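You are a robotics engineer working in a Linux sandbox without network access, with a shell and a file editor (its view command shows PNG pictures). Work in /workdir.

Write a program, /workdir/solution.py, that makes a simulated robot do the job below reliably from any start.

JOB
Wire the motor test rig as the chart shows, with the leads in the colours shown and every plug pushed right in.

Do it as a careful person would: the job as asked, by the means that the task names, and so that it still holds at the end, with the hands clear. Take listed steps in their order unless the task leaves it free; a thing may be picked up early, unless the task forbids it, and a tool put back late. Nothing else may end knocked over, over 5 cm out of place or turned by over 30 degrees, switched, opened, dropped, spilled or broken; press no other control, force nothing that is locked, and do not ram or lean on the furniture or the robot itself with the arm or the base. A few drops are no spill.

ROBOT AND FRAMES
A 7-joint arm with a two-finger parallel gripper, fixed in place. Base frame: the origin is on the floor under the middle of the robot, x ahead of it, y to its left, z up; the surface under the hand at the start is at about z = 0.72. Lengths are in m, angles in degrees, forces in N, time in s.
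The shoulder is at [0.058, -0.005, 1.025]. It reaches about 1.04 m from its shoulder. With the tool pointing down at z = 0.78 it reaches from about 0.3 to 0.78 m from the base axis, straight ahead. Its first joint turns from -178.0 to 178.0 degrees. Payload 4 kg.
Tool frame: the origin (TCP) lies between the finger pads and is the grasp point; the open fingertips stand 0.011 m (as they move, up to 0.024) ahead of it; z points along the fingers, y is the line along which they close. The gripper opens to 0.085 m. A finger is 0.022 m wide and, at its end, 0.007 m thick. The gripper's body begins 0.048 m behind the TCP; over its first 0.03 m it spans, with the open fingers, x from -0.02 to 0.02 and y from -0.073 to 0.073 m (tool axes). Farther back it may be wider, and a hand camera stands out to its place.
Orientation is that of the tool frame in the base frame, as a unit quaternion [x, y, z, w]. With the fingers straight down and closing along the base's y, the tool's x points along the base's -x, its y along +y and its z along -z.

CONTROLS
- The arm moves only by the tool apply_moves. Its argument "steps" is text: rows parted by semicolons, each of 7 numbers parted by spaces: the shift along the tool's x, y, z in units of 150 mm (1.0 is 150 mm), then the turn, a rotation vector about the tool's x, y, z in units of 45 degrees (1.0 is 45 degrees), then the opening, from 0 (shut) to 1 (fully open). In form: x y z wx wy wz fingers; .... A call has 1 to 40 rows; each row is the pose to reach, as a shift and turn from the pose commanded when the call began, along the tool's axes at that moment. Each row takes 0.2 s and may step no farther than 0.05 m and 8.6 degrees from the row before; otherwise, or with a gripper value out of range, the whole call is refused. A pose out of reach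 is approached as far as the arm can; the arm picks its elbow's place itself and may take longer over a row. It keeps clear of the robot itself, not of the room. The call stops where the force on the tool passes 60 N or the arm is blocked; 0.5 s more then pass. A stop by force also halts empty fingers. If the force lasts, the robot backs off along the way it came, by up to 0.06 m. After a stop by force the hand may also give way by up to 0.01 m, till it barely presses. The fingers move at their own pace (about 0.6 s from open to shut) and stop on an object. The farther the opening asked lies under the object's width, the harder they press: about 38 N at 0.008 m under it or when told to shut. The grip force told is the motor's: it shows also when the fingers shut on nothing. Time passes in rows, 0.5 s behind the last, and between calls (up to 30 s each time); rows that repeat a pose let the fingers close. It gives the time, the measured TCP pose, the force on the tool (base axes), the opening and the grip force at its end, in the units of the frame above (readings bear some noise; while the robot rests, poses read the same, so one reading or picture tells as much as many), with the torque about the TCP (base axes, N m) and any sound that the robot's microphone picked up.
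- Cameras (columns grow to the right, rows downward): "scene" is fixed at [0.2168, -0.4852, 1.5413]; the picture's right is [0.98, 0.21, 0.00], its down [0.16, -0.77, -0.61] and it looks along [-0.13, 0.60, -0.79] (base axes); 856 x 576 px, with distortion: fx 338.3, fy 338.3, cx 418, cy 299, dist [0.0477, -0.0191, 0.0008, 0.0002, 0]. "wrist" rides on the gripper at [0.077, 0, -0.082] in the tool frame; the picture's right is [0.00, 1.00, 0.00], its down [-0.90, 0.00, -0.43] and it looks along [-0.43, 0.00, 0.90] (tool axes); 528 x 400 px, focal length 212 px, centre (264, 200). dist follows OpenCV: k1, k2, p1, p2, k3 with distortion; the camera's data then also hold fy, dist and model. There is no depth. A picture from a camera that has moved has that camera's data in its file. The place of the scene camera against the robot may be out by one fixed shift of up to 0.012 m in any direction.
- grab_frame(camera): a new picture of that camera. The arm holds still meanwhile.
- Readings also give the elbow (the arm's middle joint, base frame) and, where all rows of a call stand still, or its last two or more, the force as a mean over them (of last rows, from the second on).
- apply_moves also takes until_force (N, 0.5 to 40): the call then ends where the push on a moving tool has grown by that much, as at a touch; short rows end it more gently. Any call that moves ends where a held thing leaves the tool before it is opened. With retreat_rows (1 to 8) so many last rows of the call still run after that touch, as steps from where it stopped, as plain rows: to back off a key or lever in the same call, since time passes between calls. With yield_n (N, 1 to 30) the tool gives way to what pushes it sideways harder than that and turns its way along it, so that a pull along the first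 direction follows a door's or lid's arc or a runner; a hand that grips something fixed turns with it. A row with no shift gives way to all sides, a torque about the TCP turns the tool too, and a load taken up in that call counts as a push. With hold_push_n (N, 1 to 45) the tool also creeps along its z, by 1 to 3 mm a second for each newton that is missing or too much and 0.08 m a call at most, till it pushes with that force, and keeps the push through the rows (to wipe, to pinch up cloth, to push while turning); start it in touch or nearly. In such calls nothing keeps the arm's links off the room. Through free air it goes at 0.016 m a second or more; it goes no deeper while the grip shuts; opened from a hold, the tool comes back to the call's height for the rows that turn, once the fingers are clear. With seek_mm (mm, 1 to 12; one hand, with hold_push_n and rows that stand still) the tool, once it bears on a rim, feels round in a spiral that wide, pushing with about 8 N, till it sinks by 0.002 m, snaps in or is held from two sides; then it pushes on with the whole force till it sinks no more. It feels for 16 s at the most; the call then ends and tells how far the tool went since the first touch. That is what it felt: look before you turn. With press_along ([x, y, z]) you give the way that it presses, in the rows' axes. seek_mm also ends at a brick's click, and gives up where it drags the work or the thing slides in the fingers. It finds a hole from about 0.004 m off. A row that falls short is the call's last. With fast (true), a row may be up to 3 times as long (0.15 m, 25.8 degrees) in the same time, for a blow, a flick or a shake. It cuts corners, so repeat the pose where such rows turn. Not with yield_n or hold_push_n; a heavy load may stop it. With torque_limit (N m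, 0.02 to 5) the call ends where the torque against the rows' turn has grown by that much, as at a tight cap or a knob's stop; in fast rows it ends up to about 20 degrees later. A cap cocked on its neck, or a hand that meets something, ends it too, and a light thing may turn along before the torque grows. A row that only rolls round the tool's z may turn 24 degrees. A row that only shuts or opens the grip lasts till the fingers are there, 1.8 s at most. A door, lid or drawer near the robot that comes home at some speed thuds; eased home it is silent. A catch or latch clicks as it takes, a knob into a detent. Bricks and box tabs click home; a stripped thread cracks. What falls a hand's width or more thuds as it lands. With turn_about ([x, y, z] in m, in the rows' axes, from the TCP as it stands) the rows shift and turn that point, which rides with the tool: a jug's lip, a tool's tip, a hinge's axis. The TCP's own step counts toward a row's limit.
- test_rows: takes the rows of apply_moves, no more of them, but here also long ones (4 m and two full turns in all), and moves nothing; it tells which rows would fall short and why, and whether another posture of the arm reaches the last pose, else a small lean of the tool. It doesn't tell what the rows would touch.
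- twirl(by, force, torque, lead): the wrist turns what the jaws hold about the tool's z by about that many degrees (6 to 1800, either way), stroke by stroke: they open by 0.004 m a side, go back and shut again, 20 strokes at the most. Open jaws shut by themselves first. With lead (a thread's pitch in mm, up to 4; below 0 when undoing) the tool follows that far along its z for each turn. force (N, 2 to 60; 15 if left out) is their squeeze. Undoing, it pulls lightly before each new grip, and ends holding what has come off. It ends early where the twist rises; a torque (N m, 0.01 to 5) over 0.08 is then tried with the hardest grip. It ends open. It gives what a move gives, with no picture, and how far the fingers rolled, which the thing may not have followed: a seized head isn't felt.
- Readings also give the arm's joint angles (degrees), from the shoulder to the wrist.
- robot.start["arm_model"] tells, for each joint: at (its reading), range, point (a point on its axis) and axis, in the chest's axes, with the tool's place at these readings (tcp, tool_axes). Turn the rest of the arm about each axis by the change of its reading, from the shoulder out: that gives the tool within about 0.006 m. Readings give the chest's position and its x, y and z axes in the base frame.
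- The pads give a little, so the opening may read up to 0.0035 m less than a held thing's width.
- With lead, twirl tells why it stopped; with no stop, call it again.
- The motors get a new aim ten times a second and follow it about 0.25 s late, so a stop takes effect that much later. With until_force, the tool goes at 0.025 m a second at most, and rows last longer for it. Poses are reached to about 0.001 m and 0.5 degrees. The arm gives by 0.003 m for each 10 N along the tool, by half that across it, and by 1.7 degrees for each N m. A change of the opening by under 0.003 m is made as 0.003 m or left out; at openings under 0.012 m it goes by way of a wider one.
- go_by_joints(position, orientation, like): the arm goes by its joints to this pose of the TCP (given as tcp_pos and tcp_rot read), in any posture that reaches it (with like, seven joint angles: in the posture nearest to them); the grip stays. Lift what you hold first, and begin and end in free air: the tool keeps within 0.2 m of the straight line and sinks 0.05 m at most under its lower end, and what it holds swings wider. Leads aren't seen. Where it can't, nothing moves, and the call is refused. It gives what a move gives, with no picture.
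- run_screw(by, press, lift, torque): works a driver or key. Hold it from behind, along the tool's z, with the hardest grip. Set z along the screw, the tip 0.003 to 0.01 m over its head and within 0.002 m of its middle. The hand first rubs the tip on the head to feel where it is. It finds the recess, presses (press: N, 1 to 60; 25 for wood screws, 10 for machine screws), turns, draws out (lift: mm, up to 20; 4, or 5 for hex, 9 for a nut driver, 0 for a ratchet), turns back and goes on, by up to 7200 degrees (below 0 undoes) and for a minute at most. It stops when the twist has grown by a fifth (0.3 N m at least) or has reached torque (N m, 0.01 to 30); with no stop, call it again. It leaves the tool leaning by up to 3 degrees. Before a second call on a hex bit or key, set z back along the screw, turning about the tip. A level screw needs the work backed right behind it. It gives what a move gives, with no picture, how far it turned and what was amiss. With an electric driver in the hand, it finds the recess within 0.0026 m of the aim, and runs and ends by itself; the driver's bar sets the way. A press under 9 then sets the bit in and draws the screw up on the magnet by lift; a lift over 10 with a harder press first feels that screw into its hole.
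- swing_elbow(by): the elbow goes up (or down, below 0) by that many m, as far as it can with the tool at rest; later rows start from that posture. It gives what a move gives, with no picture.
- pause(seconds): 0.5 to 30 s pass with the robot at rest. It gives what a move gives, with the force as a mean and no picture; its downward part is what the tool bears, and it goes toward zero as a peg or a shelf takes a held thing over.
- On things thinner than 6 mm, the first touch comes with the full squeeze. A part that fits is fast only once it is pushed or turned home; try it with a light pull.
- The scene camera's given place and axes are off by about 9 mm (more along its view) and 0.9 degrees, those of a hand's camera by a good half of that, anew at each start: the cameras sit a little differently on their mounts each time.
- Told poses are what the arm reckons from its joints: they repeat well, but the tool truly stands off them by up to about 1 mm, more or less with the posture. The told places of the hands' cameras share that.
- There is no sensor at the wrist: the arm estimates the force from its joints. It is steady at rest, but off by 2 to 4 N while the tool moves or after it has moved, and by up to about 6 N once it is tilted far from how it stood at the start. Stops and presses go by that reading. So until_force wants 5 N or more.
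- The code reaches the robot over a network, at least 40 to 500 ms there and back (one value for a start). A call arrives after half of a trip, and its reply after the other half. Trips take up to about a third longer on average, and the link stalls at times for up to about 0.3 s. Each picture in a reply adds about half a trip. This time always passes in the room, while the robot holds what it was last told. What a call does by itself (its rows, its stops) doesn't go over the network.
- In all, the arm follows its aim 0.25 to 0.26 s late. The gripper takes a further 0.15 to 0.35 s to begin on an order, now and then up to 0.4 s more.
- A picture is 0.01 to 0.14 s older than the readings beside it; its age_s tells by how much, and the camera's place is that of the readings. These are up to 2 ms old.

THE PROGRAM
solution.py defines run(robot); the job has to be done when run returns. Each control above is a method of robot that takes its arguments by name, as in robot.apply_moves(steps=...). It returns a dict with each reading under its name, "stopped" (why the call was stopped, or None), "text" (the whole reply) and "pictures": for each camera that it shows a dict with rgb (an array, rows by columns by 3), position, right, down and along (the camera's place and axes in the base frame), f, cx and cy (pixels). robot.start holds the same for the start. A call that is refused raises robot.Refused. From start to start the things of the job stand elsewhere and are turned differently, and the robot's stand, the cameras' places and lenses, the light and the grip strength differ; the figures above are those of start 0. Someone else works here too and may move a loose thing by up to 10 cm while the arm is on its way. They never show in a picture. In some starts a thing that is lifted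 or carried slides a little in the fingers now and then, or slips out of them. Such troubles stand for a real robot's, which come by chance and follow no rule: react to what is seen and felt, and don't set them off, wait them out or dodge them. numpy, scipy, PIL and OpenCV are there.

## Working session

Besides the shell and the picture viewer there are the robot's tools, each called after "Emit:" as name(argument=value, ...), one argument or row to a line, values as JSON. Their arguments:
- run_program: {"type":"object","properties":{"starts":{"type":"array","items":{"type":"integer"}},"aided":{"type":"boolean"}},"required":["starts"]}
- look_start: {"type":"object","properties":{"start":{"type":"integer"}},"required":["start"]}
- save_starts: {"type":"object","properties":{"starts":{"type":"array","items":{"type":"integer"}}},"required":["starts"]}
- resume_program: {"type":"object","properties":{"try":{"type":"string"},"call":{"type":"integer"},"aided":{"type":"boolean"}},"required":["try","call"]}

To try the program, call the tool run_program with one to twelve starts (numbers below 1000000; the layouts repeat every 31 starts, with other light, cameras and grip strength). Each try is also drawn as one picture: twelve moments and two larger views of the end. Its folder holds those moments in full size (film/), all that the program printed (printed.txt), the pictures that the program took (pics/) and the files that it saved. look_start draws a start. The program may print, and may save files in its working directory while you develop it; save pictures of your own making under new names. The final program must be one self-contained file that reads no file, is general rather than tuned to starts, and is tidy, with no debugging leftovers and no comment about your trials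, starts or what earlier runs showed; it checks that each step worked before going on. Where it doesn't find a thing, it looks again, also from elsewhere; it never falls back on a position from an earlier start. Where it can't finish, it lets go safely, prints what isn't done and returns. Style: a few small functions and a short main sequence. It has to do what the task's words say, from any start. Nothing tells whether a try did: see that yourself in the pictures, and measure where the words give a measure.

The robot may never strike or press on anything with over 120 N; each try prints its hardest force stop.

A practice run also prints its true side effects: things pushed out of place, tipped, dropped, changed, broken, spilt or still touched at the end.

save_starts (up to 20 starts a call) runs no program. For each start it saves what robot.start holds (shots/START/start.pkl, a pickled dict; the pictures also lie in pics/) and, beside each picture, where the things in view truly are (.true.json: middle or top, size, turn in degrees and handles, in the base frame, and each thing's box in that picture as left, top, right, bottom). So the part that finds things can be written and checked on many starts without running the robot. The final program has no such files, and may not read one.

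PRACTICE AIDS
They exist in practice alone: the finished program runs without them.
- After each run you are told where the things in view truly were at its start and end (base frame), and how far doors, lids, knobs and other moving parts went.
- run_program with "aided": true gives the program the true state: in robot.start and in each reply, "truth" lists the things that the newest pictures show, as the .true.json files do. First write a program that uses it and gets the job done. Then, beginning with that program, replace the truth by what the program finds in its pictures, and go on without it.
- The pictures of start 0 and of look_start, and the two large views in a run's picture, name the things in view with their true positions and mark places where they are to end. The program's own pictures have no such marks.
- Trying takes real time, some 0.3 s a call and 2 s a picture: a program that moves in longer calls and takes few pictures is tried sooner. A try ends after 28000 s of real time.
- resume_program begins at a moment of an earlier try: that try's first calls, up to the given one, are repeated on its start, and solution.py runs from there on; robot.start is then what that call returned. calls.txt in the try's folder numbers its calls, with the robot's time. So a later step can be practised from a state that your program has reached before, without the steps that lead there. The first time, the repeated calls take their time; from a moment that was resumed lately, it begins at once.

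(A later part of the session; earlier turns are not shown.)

Emit:
run_program(
  starts=[0,2,9],
)

```text
start 0: the program crashed; ended at 142 s after 102 calls; force stops 0; side effects: none; picture: runs/011_start0/film.png
truly, at the start (base frame, m): red test lead middle [0.407, 0.361, 0.742]; red plug middle [0.479, 0.269, 0.746], turned 48.0 degrees; red plug middle [0.507, 0.3, 0.746], turned 48.0 degrees; black test lead middle [0.648, 0.047, 0.742]; black plug middle [0.549, 0.108, 0.746], turned 48.0 degrees; black plug middle [0.577, 0.139, 0.746], turned 48.0 degrees; yellow test lead middle [0.358, 0.305, 0.742]; yellow plug middle [0.43, 0.213, 0.746], turned 48.0 degrees; yellow plug middle [0.458, 0.245, 0.746], turned 48.0 degrees; green test lead middle [0.457, 0.416, 0.742]; green plug middle [0.528, 0.324, 0.746], turned 48.0 degrees; green plug middle [0.556, 0.355, 0.746], turned 48.0 degrees; blue test lead middle [0.697, 0.102, 0.742]; blue plug middle [0.598, 0.163, 0.746], turned 48.0 degrees; blue plug middle [0.626, 0.194, 0.746], turned 48.0 degrees; test rig board middle [0.587, 0.27, 0.787], turned -42.0 degrees
truly, at the end (base frame, m): red test lead middle [0.409, 0.359, 0.742]; red plug middle [0.479, 0.269, 0.746], turned 48.0 degrees; red plug middle [0.509, 0.297, 0.746], turned 49.0 degrees; black test lead middle [0.648, 0.047, 0.742]; black plug middle [0.548, 0.107, 0.746], turned 48.0 degrees; black plug middle [0.576, 0.139, 0.746], turned 48.0 degrees; yellow test lead middle [0.358, 0.305, 0.742]; yellow plug middle [0.43, 0.213, 0.746], turned 48.0 degrees; yellow plug middle [0.458, 0.245, 0.746], turned 48.0 degrees; green test lead middle [0.719, 0.12, 0.766]; green plug middle [0.838, 0.144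, 0.776], turned -43.0 degrees; green plug middle [0.726, 0.243, 0.776], turned 140.0 degrees; blue test lead middle [0.697, 0.102, 0.742]; blue plug middle [0.598, 0.163, 0.746], turned 48.0 degrees; blue plug middle [0.626, 0.194, 0.746], turned 48.0 degrees; test rig board middle [0.587, 0.27, 0.787], turned -42.0 degrees
the fingers did not close on the green plug
the arm does not reach a pose
Traceback (most recent call last):
  File "solution.py", line 676, in run
    grip = take(hand, plug, colour, socket, filled)
  File "solution.py", line 717, in g
    try: r = f(*a, **k)
             ~^^^^^^^^^
  File "solution.py", line 568, in take
    shot, maps, plug = look_closely(hand, plug, colour, filled)
                       ~~~~~~~~~~~~^^^^^^^^^^^^^^^^^^^^^^^^^^^^
  File "solution.py", line 558, in look_closely
    beside = hand.look(upright(*plug.out([side, 0, 0]), heading + 180 * (abs(heading) > 110))
  File "solution.py", line 731, in _spy_look
    shot = _look(s, *a, **k)
  File "solution.py", line 380, in look
    self.move(pose)
    ~~~~~~~~~^^^^^^
  File "solution.py", line 351, in move
    raise Trouble('the arm does not reach a pose')
<run_path>.Trouble: the arm does not reach a pose

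During handling of the above exception, another exception occurred:

Traceback (most recent call last):
  File "solution.py", line 738, in run
    _run(_Spy(robot))
    ~~~~^^^^^^^^^^^^^
  File "solution.py", line 683, in run
    let_go(hand)
    ~~~~~~^^^^^^
  File "solution.py", line 602, in let_go
    hand.move(hand.pose.shifted(-0.05 * hand.pose.axes[:, 2]))
    ~~~~~~~~~^^^^^^^^^^^^^^^^^^^^^^^^^^^^^^^^^^^^^^^^^^^^^^^^^
  File "solution.py", line 351, in move
    raise Trouble('the arm does not reach a pose')
<run_path>.Trouble: the arm does not reach a pose

start 2: the program ran to its end; ended at 339 s after 228 calls; force stops 0; side effects: none; picture: runs/011_start2/film.png
truly, at the start (base frame, m): red test lead middle [0.236, 0.39, 0.742]; red plug middle [0.309, 0.298, 0.746], turned 49.0 degrees; red plug middle [0.336, 0.33, 0.746], turned 49.0 degrees; black test lead middle [0.479, 0.077, 0.742]; black plug middle [0.379, 0.138, 0.746], turned 49.0 degrees; black plug middle [0.407, 0.169, 0.746], turned 49.0 degrees; yellow test lead middle [0.188, 0.334, 0.742]; yellow plug middle [0.26, 0.243, 0.746], turned 49.0 degrees; yellow plug middle [0.288, 0.274, 0.746], turned 49.0 degrees; green test lead middle [0.285, 0.445, 0.742]; green plug middle [0.358, 0.354, 0.746], turned 49.0 degrees; green plug middle [0.385, 0.385, 0.746], turned 49.0 degrees; blue test lead middle [0.528, 0.133, 0.742]; blue plug middle [0.428, 0.193, 0.746], turned 49.0 degrees; blue plug middle [0.456, 0.225, 0.746], turned 49.0 degrees; test rig board middle [0.417, 0.301, 0.787], turned -41.0 degrees
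truly, at the end (base frame, m): red test lead middle [0.217, 0.378, 0.742]; red plug middle [0.277, 0.279, 0.746], turned 43.0 degrees; red plug middle [0.308, 0.304, 0.746], turned 42.0 degrees; black test lead middle [0.41, 0.039, 0.742]; black plug middle [0.321, 0.114, 0.746], turned 39.0 degrees; black plug middle [0.351, 0.14, 0.746], turned 41.0 degrees; yellow test lead middle [0.158, 0.333, 0.742]; yellow plug middle [0.218, 0.234, 0.746], turned 42.0 degrees; yellow plug middle [0.25, 0.261, 0.746], turned 42.0 degrees; green test lead middle [0.489, 0.104, 0.768]; green plug middle [0.607, 0.107, 0.775], turned -49.0 degrees; green plug middle [0.515, 0.224, 0.776], turned 134.0 degrees; blue test lead middle [0.466, 0.088, 0.742]; blue plug middle [0.377, 0.162, 0.746], turned 39.0 degrees; blue plug middle [0.408, 0.189, 0.746], turned 41.0 degrees; test rig board middle [0.381, 0.269, 0.787], turned -49.0 degrees
the fingers did not close on the green plug
a move was stopped: stopped in row 3: the held thing left the tool; the commanded pose is now the measured one
the black plug is no longer where it was
the black plug is no longer where it was
the black plug is no longer where it was
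the black plug is no longer where it was
the black plug is no longer where it was
the black plug is no longer where it was
the black plug is no longer where it was
the black plug is no longer where it was
the black plug is no longer where it was
the black plug is no longer where it was
the black plug is no longer where it was
the black plug is no longer where it was
the black plug is no longer where it was
the black plug is no longer where it was
the black plug is no longer where it was

start 9: the program ran to its end; ended at 698 s after 438 calls; force stops 0; side effects: none; picture: runs/011_start9/film.png
truly, at the start (base frame, m): red test lead middle [0.304, 0.474, 0.742]; red plug middle [0.375, 0.381, 0.746], turned 48.0 degrees; red plug middle [0.403, 0.412, 0.746], turned 48.0 degrees; black test lead middle [0.542, 0.158, 0.742]; black plug middle [0.443, 0.22, 0.746], turned 48.0 degrees; black plug middle [0.471, 0.251, 0.746], turned 48.0 degrees; yellow test lead middle [0.254, 0.419, 0.742]; yellow plug middle [0.325, 0.326, 0.746], turned 48.0 degrees; yellow plug middle [0.353, 0.358, 0.746], turned 48.0 degrees; green test lead middle [0.353, 0.529, 0.742]; green plug middle [0.424, 0.436, 0.746], turned 48.0 degrees; green plug middle [0.452, 0.467, 0.746], turned 48.0 degrees; blue test lead middle [0.592, 0.214, 0.742]; blue plug middle [0.493, 0.275, 0.746], turned 48.0 degrees; blue plug middle [0.521, 0.306, 0.746], turned 48.0 degrees
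truly, at the end (base frame, m): red test lead middle [0.273, 0.469, 0.742]; red plug middle [0.328, 0.367, 0.746], turned 40.0 degrees; red plug middle [0.361, 0.393, 0.746], turned 39.0 degrees; black test lead middle [0.459, 0.12, 0.742]; yellow test lead middle [0.215, 0.423, 0.742]; yellow plug middle [0.271, 0.321, 0.746], turned 39.0 degrees; yellow plug middle [0.303, 0.347, 0.746], turned 39.0 degrees; green test lead middle [0.54, 0.183, 0.771]; green plug middle [0.657, 0.181, 0.776], turned -50.0 degrees; green plug middle [0.568, 0.301, 0.776], turned 130.0 degrees; blue test lead middle [0.516, 0.167, 0.742]; blue plug middle [0.461, 0.269, 0.746], turned 39.0 degrees; test rig board middle [0.435, 0.351, 0.787], turned -51.0 degrees; wiring chart middle [0.776, 0.539, 0.853], turned -43.0 degrees
the fingers did not close on the green plug
a move was stopped: stopped in row 3: the held thing left the tool; the commanded pose is now the measured one
the black plug is no longer where it was
the black plug is no longer where it was
the black plug is no longer where it was
the black plug is no longer where it was
the black plug is no longer where it was
the black plug is no longer where it was
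the black plug is no longer where it was
the black plug is no longer where it was
the black plug is no longer where it was
the black plug is no longer where it was
the black plug is no longer where it was
the black plug is no longer where it was
the black plug is no longer where it was
the black plug is no longer where it was
the black plug is no longer where it was
```

```bash
cd /workdir; cat > dev/brief.py <<'E'
import sys,glob,re
for d in sorted(glob.glob(f'/workdir/runs/{sys.argv[1]}*')):
    print('==',d.split('/')[-1]);out=''
    for l in open(d+'/log.txt'):
        l=re.sub(r'\s+',' ',l.replace('array(','').replace('np.float64','')).replace('[ ','[').strip()
        if l.startswith('#'):
            if 'pic' in l:pic=l.split()[-1]
            elif 'go_by' in l:out+=' |J'
            elif re.search(r'thud|pop|blocked|passed|grown',l):out+=' |'+re.sub(r' q \[[^]]*\]','',l)[:150]
            continue
        if l.startswith('filled'):
            a,b=re.findall(r'set\(\)|\{[^}]*\}',l);print(out);out=f'p{pic}'+('' if set(re.findall(r'\d+',a))==set(re.findall(r'\d+',b)) else ' '+l)
        elif l.startswith('next_step'):out+=' '+' '.join(re.findall(r"\('(\w+)', (\d+)\)",l)[0])
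        elif l.startswith('take'):pass
        elif l.startswith('sockets'):out+=' |rig '+l[l.rindex('['):]
        else:out+=' |'+l.replace('fit_plug ','').replace('plan_grasp ','').replace('pushed ','')
    print(out)
E
python dev/brief.py 011
```

```text
== 011_start0
 |J |fit_rig ([641.7, 327.8, 739.2, -41.8]), [-4. , 1.8, 2.9, 2.9, 12.8, 0.5]))
p9 green 8 |[-87.8 -37.4 7.8 -90.7 4. ] [0.88, 0.9] |skew 60 lean 25 open 63 |TROUBLE in take the fingers did not close on the green plug
p12 green 8 |[-78.5 -29. 7.2 -74.5 3.9] [0.87, 0.89] |skew 60 lean 20 open 63 |rig [-0.1 0.1 0.1] |8 25 snap [0.5 12.1 -2.4] [0. -1.9 0.4]
p16 green 11 |[-98.5 -73.2 7.1 -5.6 -0.5] [0.87, 0.88] |skew 0 lean 20 open 24 |rig [0. 0. -0.2] |11 25 snap [0.2 14.1 -0.7] [0.3 -1.4 0.5]
p20 blue 6 |TROUBLE in take the arm does not reach a pose
== 011_start2
 |J |fit_rig ([470.2, 359.6, 739.1, -41.3]), [-0.9, 2.1, 2.3, 3.9, -3.7, -5.6])) |J
p9 green 8 |[-87.9 -37.3 7.1 -90.5 2.1] [0.88, 0.9] |skew 50 lean 30 open 46 |TROUBLE in take the fingers did not close on the green plug
p12 green 8 |[-84.8 -30. 6.7 -84.9 1.5] [0.89, 0.91] |skew 60 lean 20 open 63 |rig [0.1 0.1 -0. ] |8 25 snap [0.4 14.3 -2. ] [0. -2.3 0.2] |J
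p16 green 11 |[-100.8 -72.9 7. -0.7 5. ] [0.87, 0.89] |skew 0 lean 15 open 24 |rig [-0.2 0. 0. ] |11 25 None [0.9 6.4 1.7] [0.4 -1.7 0.4] |11 35 None [0.4 7.5 0.7] [1.8 -2.7 0.6] |11 45 None [0.7 7.8 0.6] [0.4 -2.9 0.4] |J
p20 filled {8} {7} black 1 |TROUBLE in take the black plug is no longer where it was
p22 filled set() {7} black 1 |TROUBLE in take the black plug is no longer where it was
p24 filled set() {7} black 1 |TROUBLE in take the black plug is no longer where it was
p26 filled set() {7} black 1 |TROUBLE in take the black plug is no longer where it was
p28 filled set() {7} black 1 |TROUBLE in take the black plug is no longer where it was
p30 filled set() {7} black 1 |TROUBLE in take the black plug is no longer where it was
p32 filled set() {7} black 1 |TROUBLE in take the black plug is no longer where it was
p34 filled set() {7} black 4 |TROUBLE in take the black plug is no longer where it was
p38 filled set() {7} black 1 |TROUBLE in take the black plug is no longer where it was
p40 filled set() {7} black 1 |TROUBLE in take the black plug is no longer where it was
p42 filled set() {7} black 1 |TROUBLE in take the black plug is no longer where it was
p44 filled set() {7} black 4 |TROUBLE in take the black plug is no longer where it was
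p48 filled set() {7} black 1 |TROUBLE in take the black plug is no longer where it was
p50 filled set() {7} black 1 |TROUBLE in take the black plug is no longer where it was
p52 filled set() {7} black 1 |TROUBLE in take the black plug is no longer where it was
== 011_start9
 |J |fit_rig ([538.1, 440. , 739. , -42.1]), [3.4, 1.2, -2.2, 12.1, 1.9, -1.2]))
p9 green 8 |[-87.8 -37. 6.3 -90.1 2.4] [0.86, 0.89] |skew 50 lean 30 open 46 |TROUBLE in take the fingers did not close on the green plug |J
p12 green 8 |[-82.2 -29.7 6.2 -68.7 3.1] [0.87, 0.9] |skew 50 lean 20 open 46 |rig [0.2 -0.3 0.1] |8 25 snap [-0.3 11.3 -2.7] [0.1 -2.3 0.3]
p16 green 11 |[-166.7 -49.4 6.8 61.2 4.5] [0.86, 0.88] |skew -10 lean 20 open 29 |rig [0.1 0.1 0. ] |11 25 None [0.1 8.5 -0.3] [0.1 -1.9 0. ] |11 35 None [-0.2 8.8 -0.7] [0.5 -2.9 0.2] |11 45 None [-0. 9.1 -0.8] [0. -3. 0.4]
p20 filled {8} {7} black 1 |[45. -7.9 30. -8.9 15.7] [0.76, -0.02] |[45. -10.1 50.2 -9.7 0.5] [0.8, -0.0] |[45.1 -10. 50.3 -8.8 6.4] [0.79, -0.0] |TROUBLE in take the black plug is no longer where it was
p27 filled set() {7} black 1 |[45.1 -8.7 49. -11.9 -11.8] [0.73, -0.0] |[44.8 -10. 51. -9.1 2.5] [0.8, -0.0] |[45.3 -9.3 46. -7.7 16.8] [0.77, -0.0] |TROUBLE in take the black plug is no longer where it was
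p34 filled set() {7} black 1 |[45.9 -2.1 32. -11.7 59.2] [0.76, -0.0] |[44.9 -9.9 50.5 -9.6 2.7] [0.81, -0.0] |[45.1 -10. 50.1 -9. 4.5] [0.78, -0.0] |TROUBLE in take the black plug is no longer where it was
p41 filled set() {7} black 1 |[44.6 -4.5 13.8 -9.9 29.7] [0.75, -0.0] |[44.9 -10.1 50.6 -9.3 3.4] [0.79, -0.0] |[45. -10. 50. -8.7 2.6] [0.78, -0.0] |TROUBLE in take the black plug is no longer where it was
p48 filled set() {7} black 1 |[45. -9.8 49.9 -10.6 -3.4] [0.74, -0.0] |[45.1 -9.5 50. -9.3 1.1] [0.79, -0.0] |[45.3 -10.2 50.1 -9.1 2.3] [0.78, -0.0] |TROUBLE in take the black plug is no longer where it was
p55 filled set() {7} black 1 |[45.2 -5.6 22.9 -8.9 22.7] [0.76, -0.01] |[45.1 -9.7 50.2 -9.5 0.3] [0.79, -0.0] |[45.1 -10.2 50.2 -9.6 1.1] [0.78, -0.0] |TROUBLE in take the black plug is no longer where it was
p62 filled set() {7} black 1 |[44.8 -9.9 51. -12.5 -5.2] [0.73, -0.0] |[45.2 -10.1 49.5 -9.2 2.3] [0.81, -0.0] |[45. -10.1 50.5 -8.9 2.1] [0.77, -0.0] |TROUBLE in take the black plug is no longer where it was
p69 filled set() {7} black 1 |[45.7 -3.2 33.5 -11. 52. ] [0.75, -0.0] |[45. -9.9 50.3 -9.9 0.1] [0.8, -0.0] |[45.1 -9.5 49.6 -8.9 8.7] [0.8, -0.0] |TROUBLE in take the black plug is no longer where it was
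p76 filled set() {7} black 1 |[45.4 -7.2 38.8 -10.5 34.3] [0.78, -0.0] |[45.1 -10.1 50.4 -9.7 1. ] [0.78, -0.0] |[44.9 -9.5 50.7 -9.7 1.7] [0.76, -0.0] |TROUBLE in take the black plug is no longer where it was
p83 filled set() {7} black 1 |[45.8 -5.2 40.3 -10.2 47.7] [0.77, -0.0] |[45. -10. 50.6 -9.5 1.7] [0.79, -0.0] |[44.9 -10. 50.7 -9.4 2.2] [0.77, -0.0] |TROUBLE in take the black plug is no longer where it was
p90 filled set() {7} black 1 |[45.4 -7.1 33.1 -9.1 26.5] [0.74, -0.02] |[44.8 -10.4 51.1 -9.3 2.8] [0.81, -0.0] |[44.8 -10.2 50.3 -9.4 4.9] [0.8, -0.0] |TROUBLE in take the black plug is no longer where it was
p97 filled set() {7} black 1 |[44.5 -9.6 51.9 -11.9 -3.2] [0.74, -0.0] |[45. -10. 50.3 -9.5 0.9] [0.8, -0.0] |[44.9 -9.6 50.8 -9.3 0.7] [0.8, -0.0] |TROUBLE in take the black plug is no longer where it was
p104 filled set() {7} black 1 |[45.7 -2.2 32.8 -11. 57.3] [0.75, 0.0] |[44.9 -9.9 50.4 -9.7 1.7] [0.82, -0.0] |[45.2 -9.7 50.2 -8.8 3.2] [0.77, -0.0] |TROUBLE in take the black plug is no longer where it was
p111 filled set() {7} black 1 |[45.8 -3. 32. -11.4 52.9] [0.74, 0.0] |[45.1 -10.1 50.4 -9. 3.9] [0.79, -0.0] |[44.9 -10.1 50.1 -10. 0.6] [0.78, -0.0] |TROUBLE in take the black plug is no longer where it was
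p118 filled set() {7} black 1 |[45.7 -1.5 31. -12.7 58.9] [0.76, 0.0] |[44.5 -9.9 50.7 -9.7 1.9] [0.83, -0.0] |[45.2 -9.9 50.2 -9.2 2.9] [0.79, -0.0] |TROUBLE in take the black plug is no longer where it was
```

```bash
cd /workdir; ls; ls runs | tail -20; cat dev/part1.py
```

```text
__pycache__
dev
m.py
m2.py
m3.py
pics
runs
shots
solution.py
start0
v
005_start0
006_start0
007_start15
007_start17
007_start2
007_start20
007_start22
007_start25
007_start28
007_start30
007_start4
007_start6
007_start8
007_start9
008_start0
009_start0
010_start0
011_start0
011_start2
011_start9
"""Wires the motor test rig as its chart shows, guided by the hand camera.

Places are in the rig's frame: the origin is at the foot of the socket faces, x runs along them,
y into them and z up from the mat. A heading is a turn about z from +y, in degrees.
"""
import itertools

import cv2
import numpy as np
from scipy.optimize import least_squares, linear_sum_assignment, minimize
from scipy.spatial.transform import Rotation

UP = np.array([0.0, 0.0, 1.0])
MAT_HEIGHT = 0.739

SOCKET_NAMES = ['supply 5V', 'supply GND', 'supply 12V', 'driver VIN', 'driver GND', 'driver A',
                'driver B', 'motor PLUS', 'motor MINUS', 'ammeter COM', 'ammeter mA', 'ammeter 5A']
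SOCKETS = np.array([[x, 0, 0.037] for x in (-.2667, -.2267, -.1867, -.1168, -.0767, -.0367,
                                            .0032, .0762, .1202, .1892, .2292, .2692)])
UNITS = [((-0.295, 0, 0), (0.295, 0.07, 0.084)), ((-0.1, 0.012, 0), (-0.01, 0.07, 0.11)),
         ((0.07, 0.015, 0), (0.135, 0.07, 0.117))]
RADIUS, HALF_BODY, PIN = 0.0065, 0.015, 0.013
LEAD_TINTS = {'red': (1.0, -0.03), 'yellow': (0.14, -1.05), 'green': (-0.78, -0.6),
              'blue': (-0.37, 0.63), 'black': None}
GREY, PURPLE, YELLOW, TEAL = (0, 0), (0.17, 0.29), (0.14, -0.92), (-0.38, -0.17)

FULL_OPENING, PLUG_OPENING = 0.085, 0.024
FINGERTIP = np.array([0.011, 0, 0.024])
OVERVIEW = (0, -0.19, 0.26)
STAND_OFF = np.array([0, -0.095, 0.055])
PUSHES = (25, 35, 45)
ROUNDS = 18


class Trouble(Exception):
    """A step did not work."""


# ---------------------------------------------------------------- geometry

class Frame:
    def __init__(self, origin, axes):
        self.origin, self.axes = np.array(origin, float), np.array(axes, float)

    def out(self, points):
        return self.origin + np.asarray(points) @ self.axes.T

    def into(self, points):
        return (np.asarray(points) - self.origin) @ self.axes

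    def then(self, inner):
        return Frame(self.out(inner.origin), self.axes @ inner.axes)

    def inverse(self):
        return Frame(-self.origin @ self.axes, self.axes.T)

    def shifted(self, by):
        return Frame(self.origin + by, self.axes)


def turn(axis, degrees):
    return Rotation.from_euler(axis, degrees, degrees=True).as_matrix()


def upright(x, y, z, heading):
    return Frame([x, y, z], turn('z', heading))


def pitched(x, y, z, heading, pitch):
    return Frame([x, y, z], turn('z', heading) @ turn('x', pitch))


def tool_pose(point, heading, lean):
    """Fingers down, tipped by lean toward the heading, with the camera on that side."""
    return Frame(point, turn('z', heading) @ turn('x', lean) @ [[0, 1, 0], [1, 0, 0], [0, 0, -1]])


def bearing(vector):
    return np.degrees(np.arctan2(-vector[0], vector[1]))


def wrap(degrees):
    return (degrees + 180) % 360 - 180


def grid(xs, ys, zs):
    return np.array(list(itertools.product(xs, ys, zs)), float)


def sheet(xs, ys, z):
    x, y = np.meshgrid(xs, ys)
    return np.stack([x, y, np.full_like(x, z)], -1)


# ---------------------------------------------------------------- pictures

def tint(rgb):
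    """Colour without brightness: red and blue against green."""
    log = np.log(rgb + 10)
    return log[..., [0, 2]] - log[..., [1]]


class Shot:
    """A picture of the hand camera, and where that stood."""

    def __init__(self, picture):
        self.rgb = picture['rgb'].astype(np.float32)
        axes = np.column_stack([picture[k] for k in ('right', 'down', 'along')])
        self.told = self.camera = Frame(picture['position'], Rotation.from_matrix(axes).as_matrix())
        self.f, self.centre = picture['f'], np.array([picture['cx'], picture['cy']]) - 0.5
        self.finger_row = len(self.rgb)

    def place(self, rig, mount_error):
        error = Frame(mount_error[:3], Rotation.from_rotvec(mount_error[3:]).as_matrix())
        self.camera = rig.inverse().then(self.told).then(error)
        return self

    def pixels(self, points):
        p = self.camera.into(points)
        return self.centre + self.f * p[..., :2] / np.maximum(p[..., 2:], 1e-3)

    def sample(self, image, points, outside=0.0):
        pixels = np.atleast_2d(self.pixels(points).astype(np.float32))
        values = cv2.remap(image, pixels.reshape(-1, *pixels.shape[-2:]), None, cv2.INTER_LINEAR,
                           borderValue=(outside,) * 4)
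        return values.reshape(np.shape(points)[:-1] + image.shape[2:])

    def lead_maps(self, plain_points):
        """For each lead's colour, how much each pixel has of it, against a plain grey ground."""
        plain = np.nanmedian(self.sample(self.rgb, plain_points, np.nan), 0)
        tints, light = tint(self.rgb) - tint(plain), (self.rgb / plain).max(-1)
        maps = {}
        for colour, want in LEAD_TINTS.items():
            if want is None:
                amount = (0.62 - light - 0.3 * np.linalg.norm(tints, axis=-1)) / 0.25
            else:
                along, across = tints @ want, tints @ (want[1], -want[0])
                amount = ((along - np.abs(across)) / np.dot(want, want) - 0.25) / 0.35
            maps[colour] = np.clip(amount, 0, 1).astype(np.float32)
        return maps


MAT_POINTS = grid(np.linspace(-0.28, 0.28, 29), np.linspace(-0.22, -0.02, 11), [0])
RIG_PATCHES = [
    (GREY, grid([-.25, -.03, .03, .25], [-.02, -.095, -.17], [0])),
    (PURPLE, np.vstack([grid([-.12, .01], [.02, .055], [.084]), grid([-.1, -.055, -.01], [0], [.02])])),
    (YELLOW, np.vstack([grid([.06, .135], [.015, .06], [.084]), grid([.075, .12], [0], [.02])])),
    (TEAL, np.vstack([grid([.173, .285], [.04], [.084]), grid([.19, .23, .27], [0], [.02])]))]

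CHART_TILT = turn('x', 59.6).T
CHART_SCALE = 0.667
CHART_PATCHES = [(colour, points @ CHART_TILT) for colour, points in [
    (GREY, np.vstack([grid([-.203, .204], [.16, .22, .26, .295], [0]), grid([-.1, .026, .15], [.279], [0]),
                      grid([.026], [.225, .26], [0])])),
    (PURPLE, grid([-.091, -.038, .016], [.22, .267], [0])),
    (YELLOW, grid([.036, .066, .096], [.22, .267], [0])),
    (TEAL, grid([.114, .14, .192], [.22, .267], [0]))]]


def likeness(shot, tints, patches, poses):
    """How well the picture shows a thing's coloured patches at each pose (x, y, z, heading): 0 to 1."""
    c, s = np.cos(np.radians(poses[:, 3:])), np.sin(np.radians(poses[:, 3:]))
    seen = [shot.sample(tints, poses[:, None, :3] + np.stack([c * x - s * y, s * x + c * y, 0 * c + z], -1), 9)
            for x, y, z in (points.T for _, points in patches)]
    cast = np.clip(np.median(seen[0], 1, keepdims=True), -0.4, 0.4)
    score = 1
    for (want, _), tints_there in zip(patches, seen):
        misfit = ((tints_there - cast - want) ** 2).sum(-1) / (0.05 + 0.35 * np.hypot(*want)) ** 2
        score = score * (0.05 + np.exp(-misfit / 2).mean(1))
    return score ** (1 / len(patches)) - 0.05


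def locate(shot, patches, pose, reach, swing, step):
    """The best pose within reach (m) and swing (degrees) of the given one, coarse to fine, and its likeness."""
    tints = tint(cv2.GaussianBlur(shot.rgb, (0, 0), 1))
    for _ in range(3):
        shifts = np.arange(-reach, reach + step / 2, step)
        places = grid(shifts, shifts, [0])
        trials = [pose + np.column_stack([places, np.full(len(places), angle)])
                  for angle in np.arange(-swing, swing + 1e-3, 300 * step)]
        scores = np.concatenate([likeness(shot, tints, patches, poses) for poses in trials])
        pose = np.vstack(trials)[scores.argmax()]
        reach, swing, step = 2 * step, 600 * step, step / 3
    return pose, scores.max()


def spot_discs(shot):
    """The pixels of the dark discs on the socket faces."""
    step, edge = 0.0005, 24
    points = sheet(np.arange(-0.34, 0.34, step), np.arange(-0.015, 0.09, step), 0)[..., [0, 2, 1]]
    face = shot.sample(shot.rgb.max(-1), points, np.nan)
    r = np.hypot(*np.mgrid[-edge:edge + 1, -edge:edge + 1]) * step
    disc = np.clip((r - 0.008) / 0.001, -0.5, 0.5) + 0.2 * np.exp(-((r - 0.0028) / 0.001) ** 2)
    match = np.pad(cv2.matchTemplate(np.nan_to_num(face), disc.astype(np.float32), cv2.TM_CCOEFF_NORMED), edge)
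    whole = cv2.erode(np.isfinite(face).astype(np.uint8), np.ones((2 * edge + 5,) * 2)) > 0
    spots = []
    for i, j in np.argwhere(whole & (match > 0.75) & (match == cv2.dilate(match, np.ones((edge, edge))))):
        near = np.s_[i - 8:i + 9, j - 8:j + 9]
        weight = np.maximum(match[near] - match[i, j] + 0.04, 0)
        spots.append(np.tensordot(weight, points[near], 2) / weight.sum())
    return shot.pixels(np.reshape(spots, (-1, 3)))


def see_sockets(shot, empty, slack):
    """The pixels of those empty sockets that show, all shifted alike by at most slack."""
    spots = spot_discs(shot)
    if not len(spots):
        return {}
    span = np.linspace(-slack, slack, 15)
    places = SOCKETS[empty] + grid(span, span, span[::2] / 2)[:, None]
    misses = np.linalg.norm(shot.pixels(places)[:, :, None] - spots, axis=-1)
    best = misses[np.minimum(misses.min(2), 4).sum(1).argmin()]
    return {socket: spots[miss.argmin()] for socket, miss in zip(empty, best) if miss.min() < 3}


def read_wires(shot):
    """The chart's wiring as {socket: colour}, or None if the picture does not show it clearly."""
    pose, score = locate(shot, CHART_PATCHES, np.array([0, 0.2, -0.019, 0]), 0.3, 48, 0.01)
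    if score < 0.5:
        return None
    chart = upright(*pose)
    maps = shot.lead_maps(chart.out(CHART_PATCHES[0][1]))
    terminal = sheet(np.linspace(-0.004, 0.004, 9), [0.208, 0.21, 0.228, 0.234, 0.236, 0.238, 0.24, 0.242], 0)
    terminals = chart.out((terminal + SOCKETS[:, None, None] * [CHART_SCALE, 0, 0]) @ CHART_TILT)
    colours = 2 * list(LEAD_TINTS)
    amounts = np.array([shot.sample(maps[colour], terminals).mean(1).max(1) for colour in colours])
    ends, sockets = linear_sum_assignment(amounts, maximize=True)
    if amounts[ends, sockets].min() < 0.35:
        return None
    return {int(socket): colours[end] for end, socket in zip(ends, sockets)}


def plug_weights(points):
    """Weights that add up to 1 over a plug of the sought colour with its pin toward +y."""
    side, along = np.abs(points[..., 0]), points[..., 1]
    body = (side < RADIUS) & (np.abs(along) < HALF_BODY)
    tail = (along < -HALF_BODY) & (along > -0.027) & (side < 0.003)
    flanks = (side > RADIUS) & (side < 0.011) & (along > -0.022) & (along < HALF_BODY)
    front = (along > HALF_BODY) & (along < 0.023) & (side < RADIUS)
    return sum(weight * part / part.sum() for weight, part in
               ((0.75, body), (0.25, tail), (-0.5, flanks), (-0.5, front))).astype(np.float32)


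PLUG_SHEET = sheet(np.arange(-0.01125, 0.0115, 0.0005), np.arange(-0.02725, 0.0235, 0.0005), 0)
PLUG_WEIGHTS = plug_weights(PLUG_SHEET)


def see_plugs(shot, image, centre, reach):
    """The plugs of one colour that lie within reach (x, y) of the centre, the clearest first."""
    span = np.arange(-0.03, 0.0305, 0.001)
    points = sheet(*(np.arange(-r, r, 0.001) for r in reach), 0) + [*centre[:2], RADIUS]
    top = shot.sample(image, points) * (points[..., 1] < -0.002)
    headings = np.arange(-180, 180, 10)
    scores = np.array([cv2.filter2D(top, -1, plug_weights(sheet(span, span, 0) @ turn('z', heading)))
                       for heading in headings])
    best, plugs = scores.max(0), []
    while best.max() > 0.5 and len(plugs) < 2:
        i, j = np.unravel_index(best.argmax(), best.shape)
        plugs.append(upright(*points[i, j], headings[scores[:, i, j].argmax()]))
        best[(np.abs(plugs[-1].into(points))[..., :2] < [0.011, 0.03]).all(-1)] = 0
    return plugs


def plug_match(shot, image, plug):
    """How well the picture shows a plug at this pose: 1 at best."""
    across = np.cross(plug.axes[:, 1], shot.camera.origin - plug.origin)
    points = PLUG_SHEET[..., :2] @ [across / np.linalg.norm(across), plug.axes[:, 1]]
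    return (shot.sample(image, plug.origin + points) * PLUG_WEIGHTS).sum()


def fit_plug(views, rough):
    """A plug's (x, y, z, heading, pitch) from two views, or None if they do not agree on it."""
    def mismatch(values):
        return -np.mean([plug_match(shot, image, pitched(*values)) for shot, image in views])

    ray = views[0][0].camera.origin - rough.origin
    guess = np.array(min(([*(rough.origin + rise * ray / ray[2]), bearing(rough.axes[:, 1]), pitch]
                          for rise in np.arange(-0.022, 0.04, 0.002) for pitch in range(-30, 21, 10)), key=mismatch))
    for size in (2, 1):
        simplex = guess + size * np.vstack([np.zeros(5), np.diag([0.001, 0.001, 0.001, 3, 3])])
        guess = minimize(mismatch, guess, method='Nelder-Mead',
                         options={'initial_simplex': simplex, 'maxfev': 300}).x
    note('fit_plug', guess * [1000, 1000, 1000, 1, 1], [round(float(plug_match(s, i, pitched(*guess))), 2) for s, i in views])
    if mismatch(guess) > -0.5:
        return None
    if abs(guess[2] - RADIUS) < 0.0015 and abs(guess[4]) < 4:
        guess[[2, 4]] = RADIUS, 0
    return guess


def plug_shows_in(shot, image, socket):
    """Whether a plug of this colour stands in the socket."""
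    body = grid([-0.002, 0, 0.002], np.linspace(-0.027, -0.008, 10), [0])
    return shot.sample(image, SOCKETS[socket] + body).mean() > 0.6
```

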